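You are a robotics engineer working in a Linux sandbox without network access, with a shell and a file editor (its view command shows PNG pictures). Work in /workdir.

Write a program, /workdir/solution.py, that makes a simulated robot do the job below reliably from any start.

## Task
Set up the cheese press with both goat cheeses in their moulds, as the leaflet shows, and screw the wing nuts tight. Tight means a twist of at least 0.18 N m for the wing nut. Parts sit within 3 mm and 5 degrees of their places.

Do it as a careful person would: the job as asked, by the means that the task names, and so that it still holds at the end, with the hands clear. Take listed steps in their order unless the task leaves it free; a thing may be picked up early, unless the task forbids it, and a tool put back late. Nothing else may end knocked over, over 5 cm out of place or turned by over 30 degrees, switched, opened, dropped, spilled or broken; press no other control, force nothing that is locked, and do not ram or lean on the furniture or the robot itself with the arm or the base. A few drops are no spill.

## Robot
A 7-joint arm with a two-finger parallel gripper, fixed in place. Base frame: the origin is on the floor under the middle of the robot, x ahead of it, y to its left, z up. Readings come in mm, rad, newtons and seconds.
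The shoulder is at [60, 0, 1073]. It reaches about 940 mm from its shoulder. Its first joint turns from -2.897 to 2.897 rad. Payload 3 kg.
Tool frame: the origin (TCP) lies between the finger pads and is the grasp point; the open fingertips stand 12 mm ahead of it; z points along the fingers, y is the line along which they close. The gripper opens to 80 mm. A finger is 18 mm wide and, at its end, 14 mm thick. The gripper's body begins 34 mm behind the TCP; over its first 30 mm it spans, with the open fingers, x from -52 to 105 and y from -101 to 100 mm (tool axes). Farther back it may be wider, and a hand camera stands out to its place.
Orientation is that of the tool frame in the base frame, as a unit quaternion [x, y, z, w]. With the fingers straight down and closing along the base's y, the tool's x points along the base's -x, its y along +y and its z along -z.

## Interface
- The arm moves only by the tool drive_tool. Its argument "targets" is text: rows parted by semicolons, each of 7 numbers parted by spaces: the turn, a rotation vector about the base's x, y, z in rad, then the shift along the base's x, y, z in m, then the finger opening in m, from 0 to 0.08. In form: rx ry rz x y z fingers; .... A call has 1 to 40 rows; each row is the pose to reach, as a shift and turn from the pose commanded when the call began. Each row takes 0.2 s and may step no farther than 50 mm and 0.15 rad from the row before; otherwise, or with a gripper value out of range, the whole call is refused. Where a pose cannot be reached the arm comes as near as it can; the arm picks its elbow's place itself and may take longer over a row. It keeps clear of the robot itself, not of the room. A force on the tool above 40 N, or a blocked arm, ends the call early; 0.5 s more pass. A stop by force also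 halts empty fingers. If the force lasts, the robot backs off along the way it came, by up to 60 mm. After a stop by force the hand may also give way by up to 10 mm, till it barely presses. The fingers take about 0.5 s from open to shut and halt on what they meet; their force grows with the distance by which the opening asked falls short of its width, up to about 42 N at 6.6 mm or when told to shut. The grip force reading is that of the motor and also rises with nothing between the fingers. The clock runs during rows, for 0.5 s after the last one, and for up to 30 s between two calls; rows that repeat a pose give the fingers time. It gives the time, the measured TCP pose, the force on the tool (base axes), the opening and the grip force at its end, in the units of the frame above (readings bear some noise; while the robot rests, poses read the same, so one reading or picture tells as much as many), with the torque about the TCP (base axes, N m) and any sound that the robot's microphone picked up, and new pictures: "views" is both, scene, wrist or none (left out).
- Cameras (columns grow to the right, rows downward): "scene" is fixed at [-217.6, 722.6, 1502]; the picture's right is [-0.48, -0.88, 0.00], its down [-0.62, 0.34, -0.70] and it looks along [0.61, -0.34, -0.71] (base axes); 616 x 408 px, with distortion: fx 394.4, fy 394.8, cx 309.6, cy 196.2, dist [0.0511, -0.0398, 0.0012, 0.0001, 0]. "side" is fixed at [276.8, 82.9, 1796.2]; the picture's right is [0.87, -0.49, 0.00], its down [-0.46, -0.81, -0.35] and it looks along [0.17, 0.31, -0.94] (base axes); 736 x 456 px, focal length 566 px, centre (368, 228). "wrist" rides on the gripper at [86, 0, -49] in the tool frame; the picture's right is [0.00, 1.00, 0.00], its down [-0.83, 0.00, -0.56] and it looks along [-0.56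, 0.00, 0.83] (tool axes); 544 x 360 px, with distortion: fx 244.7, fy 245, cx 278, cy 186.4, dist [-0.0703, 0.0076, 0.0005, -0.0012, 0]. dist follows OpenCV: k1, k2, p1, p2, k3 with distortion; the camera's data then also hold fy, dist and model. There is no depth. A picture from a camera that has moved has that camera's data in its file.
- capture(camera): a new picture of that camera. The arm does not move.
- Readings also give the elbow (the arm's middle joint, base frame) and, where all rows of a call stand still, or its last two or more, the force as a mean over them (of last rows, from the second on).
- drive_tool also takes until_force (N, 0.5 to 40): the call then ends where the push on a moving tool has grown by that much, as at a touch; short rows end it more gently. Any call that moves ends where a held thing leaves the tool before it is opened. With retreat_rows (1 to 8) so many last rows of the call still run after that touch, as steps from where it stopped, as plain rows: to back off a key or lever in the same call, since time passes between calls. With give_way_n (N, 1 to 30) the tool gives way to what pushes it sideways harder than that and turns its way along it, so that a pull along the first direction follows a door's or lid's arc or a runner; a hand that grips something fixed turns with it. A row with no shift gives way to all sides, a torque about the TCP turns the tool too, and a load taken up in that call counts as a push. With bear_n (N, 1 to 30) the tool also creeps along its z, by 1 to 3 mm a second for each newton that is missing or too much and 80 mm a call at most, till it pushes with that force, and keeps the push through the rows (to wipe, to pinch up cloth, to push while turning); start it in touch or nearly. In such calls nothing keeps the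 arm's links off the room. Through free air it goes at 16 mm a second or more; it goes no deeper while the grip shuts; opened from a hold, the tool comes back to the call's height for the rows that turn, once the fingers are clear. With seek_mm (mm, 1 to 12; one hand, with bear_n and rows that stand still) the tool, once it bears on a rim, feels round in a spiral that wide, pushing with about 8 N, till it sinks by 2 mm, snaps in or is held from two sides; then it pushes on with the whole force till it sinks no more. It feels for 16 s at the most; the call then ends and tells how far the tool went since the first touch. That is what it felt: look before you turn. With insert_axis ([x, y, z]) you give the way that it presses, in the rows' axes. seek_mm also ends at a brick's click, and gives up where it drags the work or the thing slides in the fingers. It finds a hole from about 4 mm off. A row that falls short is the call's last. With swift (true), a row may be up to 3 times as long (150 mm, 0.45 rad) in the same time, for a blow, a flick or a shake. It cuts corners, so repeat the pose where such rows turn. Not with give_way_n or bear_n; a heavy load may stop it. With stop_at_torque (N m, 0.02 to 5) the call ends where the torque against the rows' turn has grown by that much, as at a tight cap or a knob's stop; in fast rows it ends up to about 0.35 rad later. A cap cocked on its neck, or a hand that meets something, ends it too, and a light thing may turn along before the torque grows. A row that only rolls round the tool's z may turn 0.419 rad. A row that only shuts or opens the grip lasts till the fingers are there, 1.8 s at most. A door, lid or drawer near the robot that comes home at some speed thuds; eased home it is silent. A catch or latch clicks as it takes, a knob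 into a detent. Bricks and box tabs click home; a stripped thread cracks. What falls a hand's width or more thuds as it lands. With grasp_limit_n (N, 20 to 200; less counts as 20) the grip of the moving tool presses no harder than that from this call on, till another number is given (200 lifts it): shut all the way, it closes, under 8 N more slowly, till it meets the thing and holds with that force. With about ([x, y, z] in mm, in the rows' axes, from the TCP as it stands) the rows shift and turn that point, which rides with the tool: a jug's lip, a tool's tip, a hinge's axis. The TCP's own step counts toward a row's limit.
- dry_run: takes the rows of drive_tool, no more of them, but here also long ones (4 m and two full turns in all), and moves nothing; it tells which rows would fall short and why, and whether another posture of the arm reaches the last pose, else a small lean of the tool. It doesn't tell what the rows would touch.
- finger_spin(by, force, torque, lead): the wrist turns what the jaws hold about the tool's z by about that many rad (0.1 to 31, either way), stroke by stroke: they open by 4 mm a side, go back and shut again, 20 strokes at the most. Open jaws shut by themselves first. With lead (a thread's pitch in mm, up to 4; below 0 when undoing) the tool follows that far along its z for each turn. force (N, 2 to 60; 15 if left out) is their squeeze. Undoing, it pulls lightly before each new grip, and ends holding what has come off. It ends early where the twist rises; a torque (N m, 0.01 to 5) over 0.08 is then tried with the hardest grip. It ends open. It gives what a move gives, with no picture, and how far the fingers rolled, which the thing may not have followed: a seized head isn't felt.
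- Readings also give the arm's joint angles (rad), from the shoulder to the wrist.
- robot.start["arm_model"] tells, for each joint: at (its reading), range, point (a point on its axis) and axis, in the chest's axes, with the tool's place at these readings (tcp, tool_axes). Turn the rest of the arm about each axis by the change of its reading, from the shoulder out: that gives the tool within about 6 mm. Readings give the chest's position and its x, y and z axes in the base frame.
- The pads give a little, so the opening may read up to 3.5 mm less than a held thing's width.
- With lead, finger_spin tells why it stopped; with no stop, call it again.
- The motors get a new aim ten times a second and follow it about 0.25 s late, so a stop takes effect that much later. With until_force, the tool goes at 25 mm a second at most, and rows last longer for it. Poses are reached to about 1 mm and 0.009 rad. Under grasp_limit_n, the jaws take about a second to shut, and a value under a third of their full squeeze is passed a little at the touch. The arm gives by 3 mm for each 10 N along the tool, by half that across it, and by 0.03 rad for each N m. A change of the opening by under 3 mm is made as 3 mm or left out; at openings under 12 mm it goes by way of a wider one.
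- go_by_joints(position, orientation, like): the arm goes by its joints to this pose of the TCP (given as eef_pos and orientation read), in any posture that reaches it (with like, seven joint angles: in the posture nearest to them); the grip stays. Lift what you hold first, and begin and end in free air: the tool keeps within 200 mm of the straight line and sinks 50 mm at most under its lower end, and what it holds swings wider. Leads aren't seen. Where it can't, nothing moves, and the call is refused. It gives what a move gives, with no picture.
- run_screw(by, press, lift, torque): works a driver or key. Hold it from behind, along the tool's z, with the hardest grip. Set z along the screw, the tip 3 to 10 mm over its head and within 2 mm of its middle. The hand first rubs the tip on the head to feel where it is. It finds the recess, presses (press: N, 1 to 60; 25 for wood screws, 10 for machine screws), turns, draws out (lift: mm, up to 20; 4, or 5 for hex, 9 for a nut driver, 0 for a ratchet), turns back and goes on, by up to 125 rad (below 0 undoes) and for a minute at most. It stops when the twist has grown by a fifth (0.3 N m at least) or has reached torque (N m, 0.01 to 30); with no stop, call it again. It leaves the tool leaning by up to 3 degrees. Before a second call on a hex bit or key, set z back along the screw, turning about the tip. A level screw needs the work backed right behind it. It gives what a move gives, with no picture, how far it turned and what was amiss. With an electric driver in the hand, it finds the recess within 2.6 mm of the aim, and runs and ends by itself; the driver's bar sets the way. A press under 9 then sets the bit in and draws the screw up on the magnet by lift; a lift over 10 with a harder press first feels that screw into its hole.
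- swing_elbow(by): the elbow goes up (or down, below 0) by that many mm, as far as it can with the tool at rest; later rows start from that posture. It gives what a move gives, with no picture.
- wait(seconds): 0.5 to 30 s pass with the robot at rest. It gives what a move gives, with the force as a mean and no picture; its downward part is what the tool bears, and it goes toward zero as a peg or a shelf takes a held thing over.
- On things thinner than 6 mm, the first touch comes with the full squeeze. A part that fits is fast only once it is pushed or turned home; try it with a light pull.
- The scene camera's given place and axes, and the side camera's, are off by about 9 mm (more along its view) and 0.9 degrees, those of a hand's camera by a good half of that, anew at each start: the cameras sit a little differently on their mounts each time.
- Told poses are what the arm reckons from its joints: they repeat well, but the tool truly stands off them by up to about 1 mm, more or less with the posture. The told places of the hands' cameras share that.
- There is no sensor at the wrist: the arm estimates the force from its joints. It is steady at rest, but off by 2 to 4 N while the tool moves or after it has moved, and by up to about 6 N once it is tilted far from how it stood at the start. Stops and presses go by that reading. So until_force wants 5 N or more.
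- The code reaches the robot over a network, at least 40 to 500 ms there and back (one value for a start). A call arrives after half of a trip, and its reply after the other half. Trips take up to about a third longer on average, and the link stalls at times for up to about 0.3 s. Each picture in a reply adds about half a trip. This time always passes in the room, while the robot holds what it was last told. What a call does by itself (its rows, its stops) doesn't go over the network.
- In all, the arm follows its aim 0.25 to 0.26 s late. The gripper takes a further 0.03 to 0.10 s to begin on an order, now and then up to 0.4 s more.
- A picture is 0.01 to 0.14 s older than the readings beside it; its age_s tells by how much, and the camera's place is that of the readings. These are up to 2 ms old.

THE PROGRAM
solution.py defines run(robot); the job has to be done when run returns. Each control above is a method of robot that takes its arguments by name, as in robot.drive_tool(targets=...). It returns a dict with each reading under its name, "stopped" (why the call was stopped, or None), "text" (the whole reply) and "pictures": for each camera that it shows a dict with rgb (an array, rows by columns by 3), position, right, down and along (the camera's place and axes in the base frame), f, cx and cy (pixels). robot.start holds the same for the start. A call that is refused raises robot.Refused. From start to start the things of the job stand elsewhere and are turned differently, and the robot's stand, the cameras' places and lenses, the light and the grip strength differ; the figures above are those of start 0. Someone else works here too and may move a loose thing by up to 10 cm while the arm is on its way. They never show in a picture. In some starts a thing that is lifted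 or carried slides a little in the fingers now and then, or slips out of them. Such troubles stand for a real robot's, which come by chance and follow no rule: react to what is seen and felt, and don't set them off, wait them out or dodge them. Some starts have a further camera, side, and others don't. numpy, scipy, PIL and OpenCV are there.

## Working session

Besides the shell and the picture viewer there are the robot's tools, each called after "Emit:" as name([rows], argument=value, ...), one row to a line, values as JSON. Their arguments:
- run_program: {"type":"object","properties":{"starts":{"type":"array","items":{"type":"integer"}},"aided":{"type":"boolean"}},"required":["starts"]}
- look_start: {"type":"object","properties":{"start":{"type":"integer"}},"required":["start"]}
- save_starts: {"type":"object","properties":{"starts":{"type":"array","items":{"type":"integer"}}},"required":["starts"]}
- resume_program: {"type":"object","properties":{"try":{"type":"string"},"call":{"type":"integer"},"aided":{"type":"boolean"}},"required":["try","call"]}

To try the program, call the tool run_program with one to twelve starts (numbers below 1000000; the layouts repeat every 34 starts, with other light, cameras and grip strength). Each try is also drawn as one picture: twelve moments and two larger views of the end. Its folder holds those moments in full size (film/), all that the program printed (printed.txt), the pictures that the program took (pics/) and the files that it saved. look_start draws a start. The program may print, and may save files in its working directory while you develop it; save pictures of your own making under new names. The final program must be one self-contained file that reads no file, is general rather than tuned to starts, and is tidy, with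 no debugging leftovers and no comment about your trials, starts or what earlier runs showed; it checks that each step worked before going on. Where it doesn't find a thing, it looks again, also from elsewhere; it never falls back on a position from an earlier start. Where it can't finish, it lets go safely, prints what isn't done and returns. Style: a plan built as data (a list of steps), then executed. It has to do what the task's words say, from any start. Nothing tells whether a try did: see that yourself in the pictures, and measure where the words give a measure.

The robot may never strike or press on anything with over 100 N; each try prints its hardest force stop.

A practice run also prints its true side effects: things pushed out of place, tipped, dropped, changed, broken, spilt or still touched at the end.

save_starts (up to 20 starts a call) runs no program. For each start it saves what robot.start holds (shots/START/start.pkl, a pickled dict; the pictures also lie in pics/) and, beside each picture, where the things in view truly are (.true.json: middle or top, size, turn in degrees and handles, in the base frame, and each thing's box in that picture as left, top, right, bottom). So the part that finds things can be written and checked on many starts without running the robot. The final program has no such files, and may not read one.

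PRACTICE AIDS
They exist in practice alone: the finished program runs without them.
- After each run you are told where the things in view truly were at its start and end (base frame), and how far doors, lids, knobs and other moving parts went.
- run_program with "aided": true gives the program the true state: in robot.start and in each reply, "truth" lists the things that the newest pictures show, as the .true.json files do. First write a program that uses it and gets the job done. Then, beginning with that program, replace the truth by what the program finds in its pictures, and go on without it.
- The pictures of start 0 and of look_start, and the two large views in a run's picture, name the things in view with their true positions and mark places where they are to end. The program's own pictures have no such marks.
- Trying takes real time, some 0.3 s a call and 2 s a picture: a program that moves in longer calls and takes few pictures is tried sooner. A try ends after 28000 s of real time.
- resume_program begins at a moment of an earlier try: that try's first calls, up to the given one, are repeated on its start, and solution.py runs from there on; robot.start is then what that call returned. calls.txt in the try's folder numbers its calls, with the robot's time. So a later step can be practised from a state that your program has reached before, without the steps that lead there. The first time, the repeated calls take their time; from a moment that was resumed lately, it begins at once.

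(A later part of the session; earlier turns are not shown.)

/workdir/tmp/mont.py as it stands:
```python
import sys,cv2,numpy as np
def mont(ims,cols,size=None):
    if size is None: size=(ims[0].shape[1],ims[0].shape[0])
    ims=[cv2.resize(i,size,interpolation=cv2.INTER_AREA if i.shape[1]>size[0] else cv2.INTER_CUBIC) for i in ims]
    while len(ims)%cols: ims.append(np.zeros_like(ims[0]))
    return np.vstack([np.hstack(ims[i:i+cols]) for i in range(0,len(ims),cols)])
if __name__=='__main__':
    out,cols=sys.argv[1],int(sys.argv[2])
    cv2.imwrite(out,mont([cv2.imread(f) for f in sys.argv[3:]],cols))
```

```bash
cd /workdir && cat src/i_moves.py src/j_screw.py
```

```text
# ---------------------------------------------------------------- picking up and putting down

class Goal:
    """Where a part is to go.

    seats(): the poses that will do, which follow the guides as these are seen afresh; drop: how far above its seat
    the part may be let go; slack: how far above it may come to rest; press and force: how far and hard it is pushed."""

    def __init__(self, seats, guides=(), drop=0.0, slack=3.0, press=6.0, force=8.0):
        self.seats, self.guides = seats, guides
        self.drop, self.slack, self.press, self.force = drop, slack, press, force


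class Mover:
    """Carries one part at a time."""
    SHIFTS = [(0, 0, 0), (0, 0, 0), (1.5, 0, 0), (-1.5, 0, 0), (0, 1.5, 0), (0, -1.5, 0)]
    BATCH = 400

    def __init__(self, bench):
        self.bench, self.hand = bench, bench.hand
        self.held = self.in_hand = self.width = self.lay = None

    def strain(self, tools, opening, relief):
        """A cost for each tool pose: low where there is room and the joints are free, infinite where it can't be."""
        if len(tools) > self.BATCH:
            halves = tools[:len(tools) // 2], tools[len(tools) // 2:]
            return np.concatenate([self.strain(half, opening, relief) for half in halves])
        costs = np.full(len(tools), np.inf)
        fingers = relief.finger_room(tools, opening) if tools else []
        fit_for = [i for i, tool in enumerate(tools) if fingers[i] >= 1.5 and tool.R[2, 2] < 0.2]
        if fit_for:
            joints, slack, room = relief.postures(self.hand.arm, [tools[i] for i in fit_for])
            roll_left = np.minimum(joints - self.hand.arm.low, self.hand.arm.high - joints)[:, 6]
            cost = 6 / fingers[fit_for] + 15 / room.clip(1) + 0.35 / slack.clip(0.01, 0.8) + (joints[:, 4] / 1.8) ** 6
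            costs[fit_for] = np.where((room >= 4.5) & (slack > 0.03) & (roll_left > 0.3), cost, np.inf)
        return costs

    def landings(self, seats, in_hand, width, relief, drop):
        """The seats open to a part so held, cheapest first, each as its cost, index and tool pose for letting go."""
        tools = [seat @ in_hand.inv() for seat in seats]
        rises = (relief.shortfall(finger_points(tools, width + RELEASE)) + 2).clip(0, drop)
        tools = [tool.shifted(Z * rise) for tool, rise in zip(tools, rises)]
        costs = self.strain(tools, width + RELEASE, relief) + rises / 10
        return [(costs[i], i, tools[i]) for i in np.argsort(costs) if costs[i] < np.inf]

    def choose(self, thing, goals):
        """The first of the goals that can be reached, if any, and the grip that serves best to take the thing there."""
        around, without = self.bench.relief(), self.bench.relief(thing)
        every = sorted(grips_for(thing, without), key=lambda grip: grip.cost)
        for goal in goals:
            best, choice, seats = np.inf, None, goal.seats()
            grips = [grip for grip in every if seats and not (goal.guides and grip.makeshift)]
            while grips and grips[0].cost + 4 < best:
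                batch, grips = grips[:self.BATCH], grips[self.BATCH:]
                costs = self.strain([thing.pose @ g.pose for g in batch], [g.opening for g in batch], around)
                costs += [grip.cost for grip in batch]
                for i in np.argsort(costs)[:100]:
                    if costs[i] + 2 < best:
                        landings = self.landings(seats, batch[i].pose.inv(), batch[i].width, without, goal.drop)
                        if landings and costs[i] + landings[0][0] < best:
                            best, choice = costs[i] + landings[0][0], batch[i]
            if choice:
                return goal, choice
        return None, None

    def escapes(self, thing, relief):
        """Shifts along the ground that are open to a part, each with how easily it could be taken afterward."""
        points, centre = thing.pose(thing.shape.skin), thing.centre()
        for way in (turn(Z, bearing) @ X for bearing in range(0, 360, 15)):
            ground = relief.heights(points + way * np.arange(0, 70, 10)[:, None, None])[..., 0]
            buried = (ground > points[:, 2] + 4).mean(1)
            shift = way * 10 * (np.argmax(np.r_[buried > buried[0] + 0.02, True]) - 1)
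            before, after = (np.hypot(*(p - self.hand.arm.shoulder)[:2]) for p in (centre, centre + shift))
            across = abs(way @ thing.pose.R[:, 2]) > 0.9 or not on_edge(thing)
            if shift @ way > 25 and after <= max(before, 760) and across:
                pinches = [pinch(*(centre + shift - 10 * way)[:2], points[:, 2].min() + 4, yaw, pitch)
                           for yaw in range(0, 360, 20) for pitch in range(-45, 46, 15)]
                yield shift, np.sqrt(np.isfinite(self.strain(pinches, 40, relief)).mean())

    def shoves(self, thing, around, without):
        """Ways to move a part with the shut fingers, as cost, first pose, shift and whether they drag it by its top."""
        points, centre = thing.pose(thing.shape.skin), thing.centre()
        tips = [pinch(*centre[:2], 0, yaw, pitch) for yaw in range(0, 360, 15) for pitch in (0, -15, -25, 20, 35, 50)]
        for (shift, ease), ahead in product(self.escapes(thing, without), (None, 0, 8, 16)):
            way, drag = unit(shift), ahead is not None
            in_line = points[np.abs((points - centre) @ np.cross(Z, way)) < 14]
            behind = ((in_line - centre) @ way).min(initial=0) - 22
            tools = [tip.shifted(way * (ahead if drag else behind)) for tip in tips]
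            fingers = finger_points(tools, 0)
            lowest = np.max([without.shortfall(fingers + shift * t) for t in np.linspace(0, 1, 7)], axis=0) + 3
            if drag:
                heights = around.shortfall(fingers) + 2
                fit_for = (heights > lowest + 2) & (thing.kind != "cheese")
            else:
                heights, fit_for = lowest, (lowest < points[:, 2].max() - 5) & (not on_edge(thing))
            tools = [tool.shifted(Z * height) for tool, height, ok in zip(tools, heights, fit_for) if ok]
            costs = self.strain(tools, 0, around) + self.strain([tool.shifted(shift) for tool in tools], 0, without)
            for tool, cost in zip(tools, costs):
                cost += (10 + ahead / 2 if drag else (tool.p[2] - centre[2]) / 3) - 60 * ease
                yield cost, tool, shift, drag

    def shove(self, thing):
        """Move a part that the fingers can't take to where they have more room, or tip over a bar that is on edge."""
        hand, bench = self.hand, self.bench
        around = bench.relief()
        cost, tool, shift, drag = min(self.shoves(thing, around, bench.relief(thing)), key=lambda way: way[0],
                                      default=[np.inf] * 4)
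        if cost == np.inf:
            raise Setback(f"the {thing.kind} lies where the fingers can't take it")
        print(f"Moving the {thing.kind} to where it can be taken.")
        bench.go(Pose(tool.R, (*tool.p[:2], thing.pose(thing.shape.skin)[:, 2].max() + 35)), around, opening=0.0)
        bench.review(thing)
        if not hand.line(tool, 8, until_force=8):
            if drag:
                hand.line(tool.shifted(-Z * 9), 0.6, until_force=6)
                hand.line(hand.pose.shifted(-Z * 2.5), 0.5)
            hand.line(hand.pose.shifted(shift), 4, until_force=12)
        way = unit(shift)
        thing.pose = thing.pose.shifted(way * max((hand.pose.p - tool.p) @ way - 10, 0))
        hand.line(hand.pose.shifted(Z * 4 if drag else -way * 4), settle=0)
        hand.line(hand.pose.shifted(Z * 45), 12)

    def rest(self, thing, attitudes):
        """The goal of lying in a clearing in one of the attitudes; on its side, with its top toward the robot."""
        relief, seats = self.bench.relief(thing), []
        for spot, R, yaw in product(self.bench.clearings(thing, relief), attitudes, range(-60, 121, 30)):
            R = turn(Z, self.hand.arm.azimuth(spot) + 180 - heading(R[:, 2]) + yaw) @ R
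            seat = Pose(R, spot - np.r_[(R @ thing.shape.centre)[:2], (thing.shape.corners @ R[2]).min()])
            if len(seats) < 36 and relief.heights(seat(thing.shape.skin)).max() < spot[2] + 2.5:
                seats.append(seat)
        return Goal(lambda: seats, drop=8.0, slack=8.0)

    def take(self, thing, grip):
        """Pick the thing up. Fingertips that have to be just over the ground feel for it first."""
        hand, bench = self.hand, self.bench
        tool = thing.pose @ grip.pose
        rise = thing.pose(thing.shape.corners)[:, 2].max() + 14 - finger_points([tool], grip.opening)[..., 2].min()
        bench.go(tool.shifted(Z * rise), opening=grip.opening)
        bench.review(thing)
        tool = thing.pose @ grip.pose
        low = bench.relief(thing).shortfall(finger_points([tool], grip.opening))[0] > -2.5
        above, short = tool.shifted(Z * (rise - 3)), tool.shifted(Z * 2 * low)
        stopped = hand.drive(between(hand.pose, above, 10) + between(above, short, 10) + [short], until_force=8)
        bench.views = []
        if low and not stopped:
            hand.line(tool.shifted(-Z * 5), 0.35, until_force=6)
            hand.line(Pose(tool.R, (*tool.p[:2], hand.pose.p[2] + 0.8)))
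        if hand.pose.p[2] > tool.p[2] + 3:
            raise Setback(f"the fingers met something on their way down to the {thing.kind}")
        self.squeeze(thing.kind, grip.width)
        if hand.width < 1 or not (grip.makeshift or -4.5 < hand.width - grip.width < 2.5):
            raise Setback(f"the fingers closed to {hand.width:.0f} mm on the {thing.kind}, not to {grip.width:.0f} mm")
        self.held, self.width, self.in_hand, self.lay = thing, hand.width, hand.pose.inv() @ thing.pose, thing.pose.R
        bench.things.remove(thing)
        stopped = hand.line(hand.pose.shifted(Z * 20), 6)
        if stopped or not self.holding():
            raise Setback(f"the {thing.kind} did not come up as it was held")

    def squeeze(self, kind, width):
        """Soft cheese is held with a few newtons, the thin mould with half the force."""
        if kind != "cheese":
            self.hand.grip(0, grasp_limit_n=20 if kind == "mould" else 200)
            return
        for short in (2.3, 3.0):
            self.hand.drive([self.hand.pose] * 4, [width + 4] + [width - short] * 3)
            if self.hand.reply["gripper_force"] > 2.5:
                return
        raise Setback("the fingers feel no cheese between them")

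    def gripping(self):
        return self.hand.reply["gripper_force"] > 1 and self.hand.width > 1

    def holding(self):
        """Whether the part is between the fingers, and by the faces at which it was taken."""
        return self.gripping() and self.hand.width > self.width - 5

    def examine(self):
        """See from the latest picture how the held part sits in the fingers, where it may have slid."""
        thing, views = self.held, [self.hand.look()]
        thing.pose = expected = self.hand.pose @ self.in_hand
        fit([thing], views, (), (3, 2, 1.4, 1, 1), hold=8)
        best = support(thing, views)[0]
        for x, z, pitch in np.ndindex(3, 4, 3):
            if best < 0.62:
                slid = self.hand.pose @ Pose(turn(Y, 12 * pitch - 12), (6 * x - 6, 0, 5 * z - 5)) @ self.hand.pose.inv()
                trial = Thing(thing.kind, slid @ expected)
                fit([trial], views, (), (5, 4, 3, 2, 1.4, 1, 1), hold=2)
                share = support(trial, views)[0]
                if share > best + 0.05:
                    thing.pose, best = trial.pose, share
        if best < 0.4 or not self.holding():
            raise Setback(f"the {thing.kind} has slipped in the fingers")
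        self.in_hand = self.hand.pose.inv() @ thing.pose

    def carry(self, goal, clearance):
        """Bring the held part over the best of the goal's seats; tell which that is, and the tool's pose there."""
        relief, load = self.bench.relief(), self.in_hand(self.held.shape.skin)
        for _, index, tool in self.landings(goal.seats(), self.in_hand, self.width, relief, goal.drop)[:8]:
            hover = tool.shifted(Z * (max(relief.shortfall(tool(load), 4), 0) + clearance))
            if route(self.hand, hover, relief, load):
                self.bench.go(hover, relief, load)
                return index, tool
        raise Setback(f"the {self.held.kind} can't be put down as it is held")

    def put(self, goal):
        """Lower the held part onto its seat, trying anew where it sticks, and let it go."""
        hand, bench, thing = self.hand, self.bench, self.held
        index, _ = self.carry(goal, 8)
        for shift in self.SHIFTS:
            self.examine()
            for guide in goal.guides:
                bench.review(guide, 20, [thing])
            seat = goal.seats()[index]
            landings = self.landings([seat], self.in_hand, self.width, bench.relief(), goal.drop)
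            if not landings:
                raise Setback(f"the {thing.kind} can't be put down as it now sits in the fingers")
            tool = landings[0][2].shifted(np.array(shift))
            above = tool.shifted(Z * max(hand.pose.p[2] - tool.p[2], 3))
            near, home = tool.shifted(Z * 5), tool.shifted(-Z * goal.press)
            hand.line(above, 8, settle=0)
            hand.drive(between(above, near, 8) + between(near, home, 1.2), until_force=goal.force)
            if goal.slack < hand.pose.p[2] - tool.p[2] < 6 and self.holding():
                hand.line(home, 0.6, until_force=goal.force + 4)
            if hand.pose.p[2] - tool.p[2] < goal.slack:
                return self.let_go(seat)
            if not self.holding():
                raise Setback(f"the {thing.kind} left the fingers short of its place")
            print(f"The {thing.kind} stuck {hand.pose.p[2] - tool.p[2]:.0f} mm above its place.")
            hand.line(above, 8, views="wrist")
            bench.views = [hand.look()]
        raise Setback(f"the {thing.kind} does not go down into its place")

    def let_go(self, seat):
        hand, thing = self.hand, self.held
        hand.grip(self.width + RELEASE + 2)
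        thing.pose, self.held = seat, None
        self.bench.things.append(thing)
        hand.line(hand.pose.shifted(Z * 45), 12, views="wrist")
        self.bench.views = [hand.look()]

    def set_aside(self):
        """Lower the held part till it touches: in a clearing or, if none can be reached, where it is."""
        hand = self.hand
        try:
            self.carry(self.rest(self.held, [self.lay, (hand.pose @ self.in_hand).R]), 25)
        except Setback as setback:
            print(f"While setting it aside: {setback}.")
        if self.gripping():
            lowest = np.vstack([finger_points([hand.pose], hand.width)[0], hand.pose(BODY_SKIN)])[:, 2].min()
            hand.line(hand.pose.shifted(Z * (self.bench.table_z + 2 - lowest)), 1.0, until_force=7)

    def recover(self):
        """After a setback, set down what is still held and bring the empty hand up."""
        hand, thing = self.hand, self.held
        try:
            if thing and self.gripping():
                self.set_aside()
        finally:
            if thing:
                thing.pose, thing.quality, self.held = hand.pose @ self.in_hand, 0.0, None
                thing.pose.p[2] = self.bench.table_z
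                self.bench.things.append(thing)
            hand.grip(max(hand.width + RELEASE, 30))
        hand.line(hand.pose.shifted(Z * np.clip(self.bench.table_z + 150 - hand.pose.p[2], 1, 60)), 12)


# ---------------------------------------------------------------- turning the nuts

class Screwer:
    """Turns a nut on its rod in strokes of half a turn, holding its boss from above."""
    WOUND_BACK, CLEAR_OF_WINGS, BOSS, OVER_FOOT = 135.0, 56.0, 18.5, 14.5
    TIGHT = 0.42    # N m: enough over the 0.18 asked for to outweigh the noise of the arm's readings

    def __init__(self, bench):
        self.bench, self.hand = bench, bench.hand
        self.start = self.at = self.aim = None
        self.idle_twists = []

    def pose(self, at):
        """The tool's pose so many degrees into a stroke, following the thread."""
        return Pose(self.start.R @ turn(Z, at), self.start.p - Z * THREAD_PITCH * at / 360)

    def roll(self, to, pace):
        return [self.pose(at) for at in np.linspace(self.at, to, int(np.ceil(abs(to - self.at) / pace)) + 1)[1:]]

    def move(self, poses, openings=None, **options):
        stopped = self.hand.drive(poses, openings, self.aim, **options)
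        self.aim = self.hand.pose if stopped else poses[-1]
        return stopped

    def seize(self, nut):
        hand = self.hand
        self.start = hand.arm.upright_at(nut.pose(Z * self.OVER_FOOT), self.WOUND_BACK)
        self.at = (heading(self.start.R[:, 0]) - heading(nut.pose.R[:, 0]) + 20) % 180 - 20
        self.start.p[2] += THREAD_PITCH * self.at / 360
        self.aim = self.pose(self.at)
        self.bench.go(self.aim.shifted(Z * 36), opening=self.CLEAR_OF_WINGS)
        self.bench.review(nut)
        self.bench.views = []
        self.start.p[:2] = nut.pose(Z * 9)[:2]
        self.aim = self.pose(self.at)
        if hand.line(self.aim, 10, until_force=8):
            raise Setback("the fingers met something on their way down to the nut")
        self.close()

    def close(self):
        self.idle_twists.append(self.hand.twist)
        self.hand.grip(0, grasp_limit_n=200)
        if abs(self.hand.width - self.BOSS) > 2.5:
            raise Setback(f"the fingers closed to {self.hand.width:.0f} mm, not on the nut's boss")

    def wind_back(self):
        self.start, self.at = self.start.shifted(-Z * THREAD_PITCH / 2), self.at - 180
        back = [Pose(self.start.R @ turn(Z, at), self.pose(self.at).p) for at in self.at + np.arange(7, -1, -1) * 22.5]
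        rows = [self.aim] + back + back[-1:]
        if self.move(rows, [self.CLEAR_OF_WINGS] * len(rows)):
            raise Setback("the hand could not turn back around the nut")
        self.close()

    def turn(self, degrees, pace, twist):
        """Turn on by that much, at so many degrees a row; tell whether the twist grew by that much first."""
        while degrees > 0.5:
            if self.at > 179:
                self.wind_back()
            to = min(self.at + degrees, 180)
            rows = self.roll(to, pace)[:39]
            stopped = self.move(rows + rows[-1:], stop_at_torque=twist)
            reached = (heading((self.start.R.T @ self.aim.R)[:, 0]) + 90) % 360 - 90
            degrees, self.at = degrees - (reached - self.at), reached
            if stopped and "torque" not in stopped:
                raise Setback(f"the nut could not be turned ({stopped})")
            if stopped:
                return True
        return False

    def tighten(self):
        """Turn on in ever smaller steps till three of them in a row have taken the twist of a tight nut."""
        twists, turned = [0.0] * 3, 0
        while np.mean(twists[-3:]) < self.TIGHT or min(twists[-3:]) < self.TIGHT / 2:
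            if turned > 1440:
                raise Setback("the nut turns without getting tight")
            step = np.interp(max(twists[-2:]), (0.12, 0.2, self.TIGHT), (60, 24, 8))
            stopped = self.turn(step, 6, 0.7)
            twists.append(self.TIGHT if stopped else self.hand.twist - np.median(self.idle_twists))
            turned += step
        return np.mean(twists[-3:])

    def release(self, nut):
        """Let go, and note that the nut has come along with the fingers."""
        nut.pose = Pose(turn(Z, heading(self.aim.R[:, 0])), self.aim.p - Z * self.OVER_FOOT)
        self.move([self.aim] * 2, [self.CLEAR_OF_WINGS] * 2)
        self.hand.line(self.hand.pose.shifted(Z * 40), 12)
```

```bash
cd /workdir && cat src/k_job.py src/z_run.py src/b_view.py
```

```text
# ---------------------------------------------------------------- the job

LEVELS = {"pan": 15.0, "mould": 18.5, "cheese": 23.0, "follower": 57.0, "bar": 97.0, "nut": ROD_TOP - 5}
SPANS = {"pan": 0.0, "mould": SEAT_X, "cheese": SEAT_X, "follower": SEAT_X, "bar": 0.0, "nut": ROD_X}
FILLINGS = ("cheese", "follower")


class Job:
    """The steps of setting up the press. Each one checks its result and raises a Setback if it is amiss."""

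    def __init__(self, robot):
        self.hand = Hand(robot)
        self.bench = Bench(self.hand)
        self.mover, self.screwer = Mover(self.bench), Screwer(self.bench)
        self.parts, self.tries = {}, Counter()

    def survey(self):
        self.bench.survey()

    def seat(self, kind, side):
        """The place of a part in the press; what goes into a mould follows that mould."""
        base = self.bench.base.pose
        seat = Pose(base.R, base((side * SPANS[kind], 0, LEVELS[kind])))
        if kind in FILLINGS:
            seat.p[:2] = self.parts["mould", side].pose(Z * MOULD_H)[:2]
        return seat

    def goal(self, kind, side):
        spins = (0, 180) if kind in ("pan", "bar") else range(0, 360, 15)
        guide = self.parts["mould", side] if kind in FILLINGS else self.bench.base
        leeway = {"cheese": dict(drop=45.0, press=0.0, force=6.0), "follower": dict(drop=10.0),
                  "nut": dict(slack=2.0, press=0.0)}
        return Goal(lambda: [self.seat(kind, side) @ Pose(turn(Z, spin)) for spin in spins], [guide],
                    **leeway.get(kind, {}))

    def seated(self, thing, side):
        """Whether a part, as last seen, is in its place. A nut is so anywhere on its rod.

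        The rod and the mould hold nut and cheese straighter than the pictures can tell."""
        seat = self.seat(thing.kind, side)
        off = seat.inv()(thing.centre()) - thing.shape.centre
        askew = angle(thing.pose.R[:, 0], seat.R[:, 0]) if thing.kind in ("pan", "bar") else 0
        if thing.kind == "nut":
            return np.hypot(*off[:2]) < 8 and off[2] < 2.5 and thing.pose.tilt() < 25
        level = thing.pose.tilt() < (25 if thing.kind == "cheese" else 7)
        return np.hypot(*off[:2]) < 3 and abs(off[2]) < 3 and level and min(askew, 180 - askew) < 4

    def spare(self, kind, side):
        """The loose part of that kind to take next: one that has dropped into this place, else the least tried."""
        bench, seat = self.bench, self.seat(kind, side)
        if all(t in self.parts.values() for t in bench.of_kind(kind)):
            bench.complete([kind])
        loose = [t for t in bench.of_kind(kind) if t not in self.parts.values()]
        if not loose:
            raise Setback(f"no {kind} is to be seen")
        for thing in (t for t in loose if not t.quality):
            if np.hypot(*(thing.pose.p - seat.p)[:2]) < 40:
                thing.pose = seat
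                bench.inspect(thing)
            if not thing.sure():
                bench.locate(thing)
        return min(loose, key=lambda t: (not self.seated(t, side), self.tries[t],
                                         np.linalg.norm(t.pose.p - self.hand.arm.shoulder)))

    def stages(self, thing):
        """Goals on the way for a part that can't go straight to its place: turned toward upright, or only moved."""
        tilt = thing.pose.tilt()
        if tilt < (40 if thing.kind == "nut" else 135):
            yield self.mover.rest(thing, [np.eye(3)])
        if thing.kind != "nut" and tilt > 135:
            yield self.mover.rest(thing, [turn(X, 90) @ turn(Z, a) for a in range(0, 360, 30)])
        if thing.kind == "nut" and tilt > 40:
            rolls = (-NUT_ROLL, NUT_ROLL, 180 - NUT_ROLL, 180 + NUT_ROLL)
            yield self.mover.rest(thing, [turn(X, 90) @ turn(Z, roll) for roll in rolls])
        yield self.mover.rest(thing, [thing.pose.R])

    def place(self, kind, side):
        """Bring a part into its place, unless it is there; after a setback, its twin is tried first."""
        if not self.bench.base.sure():
            self.bench.locate(self.bench.base)
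        if kind in FILLINGS and not (("mould", side) in self.parts and self.parts["mould", side].sure()):
            self.place("mould", side)
        thing = self.parts.pop((kind, side), None) or self.spare(kind, side)
        self.tries[thing] += 1
        for _ in range(6):
            self.bench.locate(thing)
            if self.seated(thing, side):
                break
            final = self.goal(kind, side)
            goal, grip = self.mover.choose(thing, chain([final], self.stages(thing)))
            if goal is None:
                self.mover.shove(thing)
                continue
            self.mover.take(thing, grip)
            self.mover.put(goal)
            if goal is final and (self.bench.refit(thing, 3.0, ()) or 0) > 0.5 and self.seated(thing, side):
                break
        else:
            raise Setback(f"the {kind} does not stay in its place")
        self.parts[kind, side] = thing

    def gap(self, side):
        """See to it that the nut is on its rod, and tell how far it is above the top of a level bar."""
        self.place("nut", side)
        return self.bench.base.pose.inv()(self.parts["nut", side].pose.p)[2] - LEVELS["bar"] - BAR_H

    def run_down(self, side):
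        """Screw a nut down till it meets the bar, but no farther: alone it would only tip the bar."""
        gap = self.gap(side)
        while gap > 1.5:
            nut = self.parts["nut", side]
            self.screwer.seize(nut)
            stiff = self.screwer.turn(360 * gap / THREAD_PITCH, 18, 0.7)
            self.screwer.release(nut)
            before, gap = gap, self.gap(side)
            if gap > max(1.5, before - 0.7):
                raise Setback("the nut is stiff on its rod" if stiff else "the nut does not go down its rod")

    def tighten(self, side):
        self.run_down(side)
        nut = self.parts["nut", side]
        self.screwer.seize(nut)
        twist = self.screwer.tighten()
        self.screwer.release(nut)
        print(f"The nut took a twist of {twist:.2f} N m.")

    def check(self):
        """Look at the finished press from three sides. The followers' height vouches for the hidden cheeses."""
        bench = self.bench
        views = bench.views = []
        for _ in range(3):
            bench.look_at(bench.base.pose(Z * 80), 220, None, [view.tool() for view in views])
        bench.refit(bench.base, 3.0, ())
        for (kind, side), thing in self.parts.items():
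            if kind != "cheese":
                fit([thing], views, bench.others(thing), (3, 2, 1.4, 1, 1), hold=10)
                shows = support(thing, views, bench.others(thing))[0] > 0.35 and self.seated(thing, side)
                if not (shows or (bench.inspect(thing) and self.seated(thing, side))):
                    raise Setback(f"the {kind} is not in its place")

    def withdraw(self):
        hand = self.hand
        hand.line(hand.pose.shifted(Z * np.clip(self.bench.table_z + 220 - hand.pose.p[2], 1, 100)), 20)


# ---------------------------------------------------------------- the plan

HANDS = {-1: "left", 1: "right"}
PLAN = [
    ("find the press and its parts", Job.survey),
    ("set the pan on the base", Job.place, "pan", 0),
    *[(f"stand the {HANDS[side]} mould in the pan", Job.place, "mould", side) for side in SIDES],
    *[(f"put a cheese into the {HANDS[side]} mould", Job.place, "cheese", side) for side in SIDES],
    *[(f"put a follower on the {HANDS[side]} cheese", Job.place, "follower", side) for side in SIDES],
    ("lay the bar over the rods", Job.place, "bar", 0),
    *[(f"set a wing nut on the {HANDS[side]} rod", Job.place, "nut", side) for side in SIDES],
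    *[(f"run the {HANDS[side]} nut down to the bar", Job.run_down, side) for side in SIDES],
    *[(f"tighten the {HANDS[side]} nut", Job.tighten, side) for side in reversed(SIDES)],
    ("check the finished press", Job.check),
]
ATTEMPTS = 8


def guarded(robot, what, action, *arguments):
    """Carry out an action, and tell whether it went without a setback."""
    try:
        action(*arguments)
        return True
    except (Setback, robot.Refused) as setback:
        print(f"Trying to {what}: {setback}.")
        return False


def run(robot):
    job = Job(robot)
    for number, (what, action, *arguments) in enumerate(PLAN):
        for _ in range(ATTEMPTS):
            if guarded(robot, what, action, job, *arguments):
                break
            guarded(robot, "free the hand", job.mover.recover)
        else:
            print("Not done:", "; ".join(step[0] for step in PLAN[number:]))
            break
    else:
        print("The press is set up and both nuts are tight.")
    guarded(robot, "lift the hand clear", job.withdraw)


# ---------------------------------------------------------------- pictures

NOMINAL_MOUNT = Pose(np.c_[Y, unit(np.array([-0.8269, 0, -0.5623])), unit(np.array([-0.5623, 0, 0.8269]))],
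                     (86.0, 0.0, -48.8))
TINT_AXES = np.array([[1, 0, -1], [0.56, -1, 0.44], [0, 1, 0]], np.float32)   # warmth, lack of green, lightness


class Thing:
    """A shape at a pose; quality tells how well the pictures last bore it out, and is 0 once it has gone astray."""

    def __init__(self, kind, pose):
        self.kind, self.shape, self.pose = kind, KINDS[kind].shape, pose
        self.quality = 0.0

    def centre(self):
        return self.pose(self.shape.centre)

    def sure(self):
        return self.quality > 0.5

    def clashes(self, others):
        """Whether it would take up the room of one of the others. Boards are too thin to tell."""
        return any((other.shape.distance((other.pose.inv() @ self.pose)(self.shape.core)) < -2).mean() > 0.15
                   for other in others if ("board" in other.kind) == ("board" in self.kind))


class Mount:
    """How the hand camera truly sits, relative to where the robot tells it to be."""

    def __init__(self):
        self.error = Pose()


class View:
    """One picture with its camera."""

    def __init__(self, picture, mount, opening):
        axes = Rotation.from_matrix(np.c_[picture["right"], picture["down"], picture["along"]]).as_matrix()
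        self.told, self.mount = Pose(axes, picture["position"]), mount
        self.fingers = [Thing("finger", self.tool() @ Pose(turn(Z, a)) @ Pose(p=Y * opening / 2)) for a in (0, 180)]
        self.focal = np.array([picture["f"], picture.get("fy", picture["f"])])
        self.middle = np.array([picture["cx"], picture["cy"]])
        self.dist = np.array(picture.get("dist", np.zeros(5)), float)
        rgb = np.asarray(picture["rgb"], np.float32)
        self.size = np.array(rgb.shape[1::-1])
        mix = np.array([[0.3, 0.5, 0.2], [1.0, -1.0, 0.0], [0.4, 0.4, -0.8]], np.float32)
        self.shades = cv2.GaussianBlur(rgb @ mix.T, (0, 0), 0.6)
        self.shades /= cv2.GaussianBlur(self.shades[..., 0], (0, 0), 6)[..., None] * 0.7 + 35
        self.tint = np.log(cv2.GaussianBlur(rgb, (0, 0), 0.6) + 10) @ TINT_AXES.T
        self.slopes = [cv2.Scharr(self.shades, cv2.CV_32F, *d, scale=1 / 32) for d in ((1, 0), (0, 1))]

    def pose(self):
        return self.told @ self.mount.error

    def tool(self):
        return self.told @ NOMINAL_MOUNT.inv()

    def project(self, points):
        """Pixels of points in the base frame; those outside the lens's field go far off the picture."""
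        q = self.pose().inv()(points)
        a, b = np.moveaxis(q[..., :2] / np.maximum(q[..., 2:], 1e-3), -1, 0)
        k1, k2, p1, p2, k3 = self.dist
        r = a * a + b * b
        near = np.minimum(r, 3.0)
        gain = 1 + near * (k1 + near * (k2 + near * k3))
        uv = np.stack([a * gain + 2 * p1 * a * b + p2 * (r + 2 * a * a),
                       b * gain + 2 * p2 * a * b + p1 * (r + 2 * b * b)], -1) * self.focal + self.middle
        return np.where(r[..., None] < 3.0, uv, -1e4)

    def inside(self, uv, margin=3):
        return ((uv >= margin) & (uv <= self.size - 1 - margin)).all(-1)

    def unobstructed(self, points, others=()):
        """Which points lie in the picture, behind neither the fingers nor the other things."""
        return self.inside(self.project(points)) & unhidden(points, self.pose().p, self.fingers + list(others))

    def cover(self, things):
        """A picture that is 1 where the fingers or the things are."""
        mask = np.zeros(self.size[::-1], np.uint8)
        for thing in self.fingers + things:
            uv = self.project(thing.pose(thing.shape.points))
            for solid in range(len(thing.shape.solids)):
                spots = uv[(thing.shape.owner == solid) & (uv[:, 0] > -1e3)]
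                if len(spots):
                    cv2.fillConvexPoly(mask, cv2.convexHull(spots.round().astype(np.int32)), 1)
        return cv2.dilate(mask, np.ones((3, 3), np.uint8))

    def edge_strength(self, uv, normals):
        """How steeply the picture changes along the normals, less its change across them."""
        gx, gy = (sample(slope, uv) for slope in self.slopes)
        nx, ny = normals[..., :1], normals[..., 1:]
        across, along = ((gx * nx + gy * ny) ** 2).sum(-1), ((gx * ny - gy * nx) ** 2).sum(-1)
        return np.sqrt(np.maximum(across - along, 0))


def unhidden(points, eye, things):
    """Which points show from the eye past the things."""
    free = np.ones(len(points), bool)
    sight = unit(eye - points)
    for thing in things:
        offset = thing.centre() - points
        near = free & (np.linalg.norm(offset - sight * (offset * sight).sum(1, keepdims=True).clip(0), axis=1)
                       < thing.shape.radius + 2)
        if near.any():
            local = thing.pose.inv()
            free[near] = ~thing.shape.hides(local(points[near]), local(eye), -1.5 if thing.kind == "finger" else 0.3)
    return free


def sample(image, uv):
    uv = np.asarray(uv, np.float32)
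    flat = np.zeros((-(-(uv.size // 2) // 1024) * 1024 or 1024, 2), np.float32)
    flat[:uv.size // 2] = uv.reshape(-1, 2)
    values = cv2.remap(image, flat.reshape(-1, 1024, 2), None, cv2.INTER_LINEAR, borderMode=cv2.BORDER_REPLICATE)
    return values.reshape((-1,) + image.shape[2:])[:uv.size // 2].reshape(uv.shape[:-1] + image.shape[2:])


# ---------------------------------------------------------------- fitting shapes to edges

class Contour:
    """The edges of a thing that show in a view."""

    def __init__(self, thing, view, others):
        shape, pose, eye = thing.shape, thing.pose, view.pose().p
        index, outline = shape.contour(pose.inv()(eye))
        keep = view.unobstructed(pose(shape.points[index]), [o for o in others if o is not thing])
        self.thing, self.view, self.points = thing, view, pose(shape.points[index[keep]])
        self.uv = view.project(self.points)
        tangents = view.project(self.points + shape.tangents[index[keep]] @ pose.R.T) - self.uv
        worth = np.where(outline, 1.0, np.where(shape.inner[index], KINDS[thing.kind].hollows, 0.5))
        self.weights = np.linalg.norm(tangents, axis=1).clip(0, 8) * worth[keep]
        self.normals = unit(tangents[:, ::-1] * (1, -1))
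        self.scale = view.focal[0] / max(np.linalg.norm(thing.centre() - eye), 90)

    def pixels(self, mm):
        return np.clip(mm * self.scale, 1.5, 16)

    def match(self, reach):
        """For each point, the offset to the likeliest edge within reach (pixels), and that edge's clarity."""
        pitch = 0.5 if reach < 5 else 1.0
        offsets = np.arange(-np.ceil(reach / pitch) - 1, np.ceil(reach / pitch) + 1.5) * pitch
        normals = self.normals[:, None]
        strength = self.view.edge_strength(self.uv[:, None] + offsets[:, None] * normals, normals)
        left, mid, right = strength[:, :-2], strength[:, 1:-1], strength[:, 2:]
        clarity = mid ** 2 / (mid ** 2 + 0.035 ** 2) * ((mid >= left) & (mid > right))
        best = (clarity * mid ** 0.3 * np.exp(-(offsets[1:-1] / reach) ** 2)).argmax(1)[:, None]
        left, mid, right, clarity = (np.take_along_axis(a, best, 1)[:, 0] for a in (left, mid, right, clarity))
        between = (right - left) / np.maximum(2 * (2 * mid - left - right), 1e-9)
        return offsets[1:-1][best[:, 0]] + between.clip(-0.5, 0.5) * pitch, clarity

    def rates(self):
        """Pixels along the normals per step of the thing's pose, and per step of the camera's mount."""
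        camera = self.view.pose()
        q = camera.inv()(self.points)
        push = np.c_[self.normals, -(self.normals * q[:, :2]).sum(1) / q[:, 2]] * self.view.focal[0] / q[:, 2:]
        world = push @ camera.R.T
        return (np.c_[np.cross(self.points - self.thing.pose.p, world), world],
                -np.c_[np.cross(q, push), push] @ np.kron(np.eye(2), self.view.mount.error.R.T))


def fit(things, views, others=(), reaches=(5, 3, 2, 1.4, 1, 1), hold=0.0, mount=None):
    """Move the things (and the mount, if given) till their edges lie on those in the views.

    reaches tells how far off, in mm, an edge is sought in each round; hold ties each pose to where it began."""
    size = 6 * len(things) + 6
    begun = [thing.pose for thing in things]
    levers = np.concatenate([[(0.6 * t.shape.radius) ** 2] * 3 + [1] * 3 for t in things] + [[1000] * 3 + [1] * 3])
    ties = levers * np.concatenate([hold + KINDS[t.kind].flat * np.array([1e3, 1e3, 0, 0, 0, 2e3]) for t in things]
                                   + [np.zeros(6)])
    for reach in reaches:
        rows, misses, weights, scales = [np.zeros((0, size))], [[]], [[]], [[]]
        for i, thing in enumerate(things):
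            for contour in contours(thing, views, others):
                miss, clarity = contour.match(contour.pixels(reach))
                row = np.zeros((len(miss), size))
                row[:, 6 * i:6 * i + 6], by_mount = contour.rates()
                if mount:
                    row[:, -6:] = by_mount
                rows.append(row)
                misses.append(miss)
                weights.append(clarity * contour.weights)
                scales.append(np.full(len(miss), 0.35 * contour.pixels(reach)))
        rows, misses, weights, scales = (np.concatenate(a) for a in (rows, misses, weights, scales))
        pull = ties * np.concatenate([t.pose.step_to(b) for t, b in zip(things, begun)] + [np.zeros(6)])
        step = np.zeros(size)
        for _ in range(4):
            w = weights / (1 + ((misses - rows @ step) / scales) ** 2)
            step = np.linalg.solve(rows.T @ (rows * w[:, None]) + np.diag(ties + levers), rows.T @ (w * misses) + pull)
        for i, thing in enumerate(things):
            thing.pose = thing.pose.nudged(step[6 * i:6 * i + 6])
        if mount:
            mount.error = mount.error.nudged(step[-6:])


def contours(thing, views, others):
    return [c for c in (Contour(thing, view, others) for view in views) if len(c.points)]


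def support(thing, views, others=()):
    """The share of the thing's visible edges that the views show, and the length of these edges in mm."""
    found = total = length = 0.0
    for contour in contours(thing, views, others):
        reach = contour.pixels(1.1)
        miss, clarity = contour.match(reach)
        found += (contour.weights * np.sqrt(clarity) * np.exp(-(miss / (0.87 * reach)) ** 2)).sum()
        total += contour.weights.sum()
        length += contour.weights.sum() / contour.scale
    return found / max(total, 1.0), length
```

```bash
cd /workdir && ls runs/034_start75 | head -30; cat runs/034_start75/printed.txt | head -70; cat dev/trace.py; cat dev/lib.py
```

```text
calls.txt
film
film.png
log.txt
pics
printed.txt
solution.py
state_105.pkl
state_120.pkl
state_15.pkl
state_151.pkl
state_185.pkl
state_223.pkl
state_263.pkl
state_29.pkl
state_290.pkl
state_363.pkl
state_365.pkl
state_420.pkl
state_44.pkl
state_508.pkl
state_510.pkl
state_53.pkl
state_67.pkl
state_81.pkl
tape.pkl
Trying to stand the right mould in the pan: the hand was stopped on its way (stopped in row 14: the held thing left the tool; the commanded pose is now the measured one).
Looking for the mould again.
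Trying to stand the right mould in the pan: the hand was stopped on its way (stopped in row 4: the held thing left the tool; the commanded pose is now the measured one).
Looking for the mould again.
Trying to stand the right mould in the pan: the hand was stopped on its way (stopped in row 5: the held thing left the tool; the commanded pose is now the measured one).
Looking for the mould again.
The cheese stuck 18 mm above its place.
The cheese stuck 18 mm above its place.
The cheese stuck 18 mm above its place.
The cheese stuck 17 mm above its place.
The cheese stuck 17 mm above its place.
The cheese stuck 16 mm above its place.
Trying to put a cheese into the right mould: the cheese does not go down into its place.
Looking for the cheese again.
The cheese stuck 16 mm above its place.
The cheese stuck 17 mm above its place.
The cheese stuck 17 mm above its place.
The cheese stuck 16 mm above its place.
The cheese stuck 16 mm above its place.
The cheese stuck 16 mm above its place.
Trying to put a cheese into the right mould: the cheese does not go down into its place.
Looking for the cheese again.
The cheese stuck 18 mm above its place.
The cheese stuck 17 mm above its place.
The cheese stuck 17 mm above its place.
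The cheese stuck 17 mm above its place.
The cheese stuck 17 mm above its place.
The cheese stuck 16 mm above its place.
Trying to put a cheese into the right mould: the cheese does not go down into its place.
Looking for the cheese again.
The cheese stuck 18 mm above its place.
The cheese stuck 17 mm above its place.
The cheese stuck 17 mm above its place.
The cheese stuck 17 mm above its place.
The cheese stuck 16 mm above its place.
The cheese stuck 16 mm above its place.
Trying to put a cheese into the right mould: the cheese does not go down into its place.
Looking for the cheese again.
The cheese stuck 17 mm above its place.
The cheese stuck 15 mm above its place.
The cheese stuck 11 mm above its place.
Trying to put a cheese into the right mould: the cheese can't be put down as it now sits in the fingers.
Looking for the cheese again.
Trying to put a cheese into the right mould: the cheese does not stay in its place.
Trying to put a cheese into the right mould: the hand was stopped on its way (stopped in row 26: the held thing left the tool; the commanded pose is now the measured one).
Looking for the cheese again.
Trying to put a cheese into the right mould: the cheese does not stay in its place.
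Not done: put a cheese into the right mould; put a follower on the left cheese; put a follower on the right cheese; lay the bar over the rods; set a wing nut on the left rod; set a wing nut on the right rod; run the left nut down to the bar; run the right nut down to the bar; tighten the right nut; tighten the left nut; check the finished press


# ---- dev only: record every call, log, checkpoints
import pickle as _pk, time as _tm, sys as _sys, os as _os
_LOG=open('log.txt','w'); _T0=_tm.time()
def log(*a):
    print('%4.0f'%(_tm.time()-_T0),*a,file=_LOG,flush=True)
def f1(v): return '['+' '.join('%.1f'%x for x in np.ravel(v))+']'
def fp(a,b):
    s=a.step_to(b); return 'd'+f1(s[3:])+' r'+f1(np.degrees(s[:3]))
class Rec:
    def __init__(s,robot,n=0):
        s.robot,s.start,s.Refused,s.n,s.truth=robot,robot.start,robot.Refused,n,[]; s.tape=open('tape.pkl' if type(robot).__name__!='Mock' else _os.devnull,'wb'); _pk.dump(('start',{},robot.start),s.tape)
    def __getattr__(s,name):
        def call(**k):
            s.n+=1
            r=getattr(s.robot,name)(**k); _pk.dump((name,k,r),s.tape)
            if r.get('truth'): s.truth=r['truth']
            o={a:b for a,b in k.items() if a!='targets'}
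            rows=k['targets'].count(';')+1 if 'targets' in k else ''
            if 'eef_pos' in r: log(f'#{s.n}',name[:5],rows,o or '','t%.0f'%r['time_s'],f1(r['eef_pos']),'F'+f1(r['wrist_force']),'M%.2f'%r['moment'][2],'w%.1f g%.1f'%(r['grip_width'],r['gripper_force']),'q3 %.2f q7 %.2f'%(r['joint angles'][2],r['joint angles'][6]),r['stopped'] or '',*[f'{a}={r[a]}' for a in r if 'sound' in a])
            return r
        return call
_NAMES={'cheese press base':'base','whey pan':'pan','cheese mould':'mould','fresh goat cheese':'cheese','wooden follower':'follower','pressure bar':'bar','wing nut':'nut'}
def versus(rec,t):
    c=[x for x in rec.truth if _NAMES.get(x['name'])==t.kind]
    if not c: return ''
    x=min(c,key=lambda x:np.linalg.norm(x['centre']-t.centre()))
    return 'err'+f1(t.centre()-x['centre'])+' tilt %.1f/%d'%(t.pose.tilt(),x['tilt'])
def save_state(rec,job,name,**extra):
    bench=job.bench; h=bench.hand
    _pk.dump(dict(n=rec.n,start={k:v for k,v in rec.start.items() if k!='pictures'},things=[(t.kind,t.pose.R,t.pose.p,t.quality,False) for t in bench.things],parts={k:bench.things.index(t) for k,t in job.parts.items() if t in bench.things},mount=(h.mount.error.R,h.mount.error.p),bias=(h.bias.R,h.bias.p),opening=h.opening,green=bench.palette.green,tints=bench.palette.tints,table_z=bench.table_z,**extra),open(f'state_{name}.pkl','wb'))

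def load_state(robot,path):
    S=_pk.load(open(path,'rb')); rec=Rec(robot,S['n']); rec.start=S['start']; job=Job(rec); hand=job.hand; hand.mount.error=Pose(*S['mount']); hand.bias=Pose(*S['bias']); hand.opening=S['opening']; hand.read(robot.start)
    bench=job.bench; bench.palette.green,bench.palette.tints,bench.table_z=S['green'],S['tints'],S['table_z']
    for k,R,p,q,fx in S['things']:
        t=Thing(k,Pose(R,p)); t.quality=q; bench.things.append(t)
    bench.base=bench.of_kind('base')[0]
    job.parts={k:bench.things[i] for k,i in S.get('parts',{}).items()}
    if 'parts' not in S:
        for t,x in zip(bench.things,S['things']):
            if x[4]: job.parts[t.kind,0 if t.kind in('pan','bar') else int(np.sign(bench.base.pose.inv()(t.pose.p)[0]))]=t
    return rec,job,S
def _wrap(cls,name,before=None,after=None):
    f=getattr(cls,name)
    def g(self,*a,**k):
        x=before(self,*a,**k) if before else None
        r=f(self,*a,**k)
        if after: after(self,x,r,*a,**k)
        return r
    setattr(cls,name,g)
def _att(t): return 'tilt %.0f roll %.0f'%(t.pose.tilt(),np.degrees(np.arcsin(t.pose.R[2,0])))
_wrap(Bench,'inspect',lambda s,t:t.pose,lambda s,p0,r,t:log('INSPECT',t.kind,r,'q%.2f'%t.quality,f1(t.centre()),fp(p0,t.pose),_att(t),versus(s.hand.robot,t)))
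_wrap(Bench,'refit',lambda s,t,*a:t.pose,lambda s,p0,r,t,*a:log('REFIT',t.kind,r and 'q%.2f'%r,fp(p0,t.pose),versus(s.hand.robot,t)))
_wrap(Bench,'refind',None,lambda s,x,r,t:log('REFOUND',t.kind,'q%.2f'%t.quality,f1(t.centre()),_att(t)))
_wrap(Bench,'survey',None,lambda s,x,r:log('SURVEY','mount',fp(Pose(),s.hand.mount.error),'base',f1(s.base.pose.p),' '.join('%s:%.2f'%(t.kind[:4],t.quality) for t in s.things)))
_wrap(Mover,'choose',None,lambda s,x,r,t,goals:log('NOCHOICE',t.kind) if r[0] is None else log('CHOOSE',t.kind,'final' if r[0].guides else 'rest','w%.0f o%.0f c%.1f %s lean %.0f'%(r[1].width,r[1].opening,r[1].cost,'makeshift'*bool(r[1].makeshift),angle((t.pose@r[1].pose).R[:,2],-Z))))
_wrap(Mover,'examine',lambda s:s.in_hand,lambda s,h0,r:log('EXAM','q%.2f'%s.held.quality,fp(h0,s.in_hand)))
_wrap(Mover,'let_go',lambda s,seat:log('LETGO gap %.1f'%((s.hand.pose@s.in_hand).p[2]-seat.p[2]),'lean %.0f'%angle(s.hand.pose.R[:,2],-Z)))
_wrap(Job,'gap',None,lambda s,x,r,side:log('GAP',side,'%.2f'%r))
_wrap(Setback,'__init__',lambda s,*a:log('SETBACK',*a))
_wrap(Job,'seated',None,lambda s,x,r,t,side:log('SEATED',t.kind,side,r,'q%.2f'%t.quality,f1(s.seat(t.kind,side).inv()(t.centre())-t.shape.centre),'tilt %.1f'%t.pose.tilt()) if np.linalg.norm(s.seat(t.kind,side).p-t.pose.p)<25 else None)
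_wrap(Screwer,'tighten',lambda s:s.hand.robot.n,lambda s,n,r:log('TIGHT %.2f'%r,'calls',s.hand.robot.n-n))

_wrap(Bench,'go',None,lambda s,x,r,goal,*a,**k:log('SHORT',fp(s.hand.pose,goal)) if np.linalg.norm(s.hand.pose.p-goal.p)>2.5 or np.linalg.norm(s.hand.pose.step_to(goal)[:3])>0.025 else None)
import sys,pickle,glob,time; sys.path[:0]=['/workdir/dev','/workdir/tmp']
exec(compile(''.join(open(f).read() for f in sorted(glob.glob('/workdir/src/[a-y]_*.py'))),'all','exec'))
from mont import mont
np.set_printoptions(precision=3,suppress=True,linewidth=200)
def draw(things,view,s=4,crop=None,others=(),r=1):
    im=cv2.resize(view.rgb[...,::-1].astype(np.uint8),None,fx=s,fy=s,interpolation=cv2.INTER_CUBIC); al=[]
    for t in things:
        c=Contour(t,view,others); al.append(c.uv)
        for u in (c.uv+.5)*s-.5: cv2.circle(im,(int(round(u[0])),int(round(u[1]))),r,(0,0,255),-1)
    if crop:
        al=np.vstack(al)
        if len(al)==0: return im[:100,:100]*0
        c=(al.min(0)+al.max(0))/2*s; h=int((al.max(0)-al.min(0)).max()*s/2+crop*s)
        im=cv2.getRectSubPix(im,(2*h,2*h),tuple(map(float,c)))
    return im
def dataset(f,GT={}):
    if not GT: GT.update(pickle.load(open('/workdir/tmp/gt.pkl','rb')))
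    D=pickle.load(open(f,'rb')); M=Mount(); M.error=Pose().nudged(GT[f][0])
    return [View(p,M,80) for n,p,t in D],[Thing(k,Pose(R,p)) for k,R,p,q,t in GT[f][1]],M
FILES=sorted(glob.glob('/workdir/runs/00[56]_start*/data.pkl'))
def loadtape(d):
    f=open(f'/workdir/runs/{d}/tape.pkl','rb'); T=pickle.load(f)
    if isinstance(T,list): return T
    T=[T]
    while True:
        try: T.append(pickle.load(f))
        except Exception: return T
_vi=View.__init__
def _vi2(s,p,*a): _vi(s,p,*a); s.rgb=np.asarray(p['rgb'])
View.__init__=_vi2
def replay(d,n,calls=None):
    """things, palette, views of a traced run at the state saved at call n"""
    T=loadtape(d); S=pickle.load(open(f'/workdir/runs/{d}/state_{n}.pkl','rb'))
    M=Mount(); M.error=Pose(*S['mount']); P=Palette(); P.green=S['green']; P.tints=dict(P.TINTS,table=(S['tints']['table'][0],P.TINTS['table'][1]))
    V={i:View(T[i][2]['pictures']['wrist'],M,T[i][2].get('grip_width') or T[i-1][2].get('grip_width',80)) for i in (calls or range(1,n+1)) if 'wrist' in (T[i][2].get('pictures') or {})}
    th=[]
    for k,R,p,q,_ in S['things']:
        t=Thing(k,Pose(R,p)); t.quality=q; th.append(t)
    return th,P,V,T
class Tape:
    """replays a traced run's replies"""
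    class Refused(Exception): pass
    def __init__(s,d): s.T=loadtape(d); s.start=s.T[0][2]; s.n=0
    def __getattr__(s,name):
        def call(**k):
            s.n+=1; assert s.T[s.n][0]==name,(s.n,name); return s.T[s.n][2]
        return call
import json,re
def pics_at(d,n,calls):
    """things, palette and the pictures taken at these calls, found by the logged TCP"""
    S=pickle.load(open(f'/workdir/runs/{d}/state_{n}.pkl','rb')); M=Mount(); M.error=Pose(*S['mount']); P=Palette(); P.green=S['green']; P.tints=S['tints']
    th=[]
    for k,R,p,q,_ in S['things']:
        t=Thing(k,Pose(R,p)); t.quality=q; th.append(t)
    L=open(f'/workdir/runs/{d}/log.txt').read(); J=[(f,json.load(open(f))) for f in sorted(glob.glob(f'/workdir/runs/{d}/pics/*_wrist.json'))]; V=[]
    tcp=np.array([(Pose(np.c_[j['right'],j['down'],j['along']],j['position'])@NOMINAL_MOUNT.inv()).p for f,j in J]); num=np.array([int(f.split('/')[-1][:3]) for f,j in J])
    for c in calls:
        m=re.search(r'#%d .*? t\d+ \[(.*?)\].* w([0-9.]+) g'%c,L); i=np.argmin(np.linalg.norm(tcp-np.array(m[1].split(),float),axis=1)+np.abs(num-c*1.15)*0.02); f,j=J[i]
        V.append(View(dict(j,rgb=cv2.imread(f[:-4]+'png')[...,::-1]),M,float(m[2])))
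    return th,P,V
```

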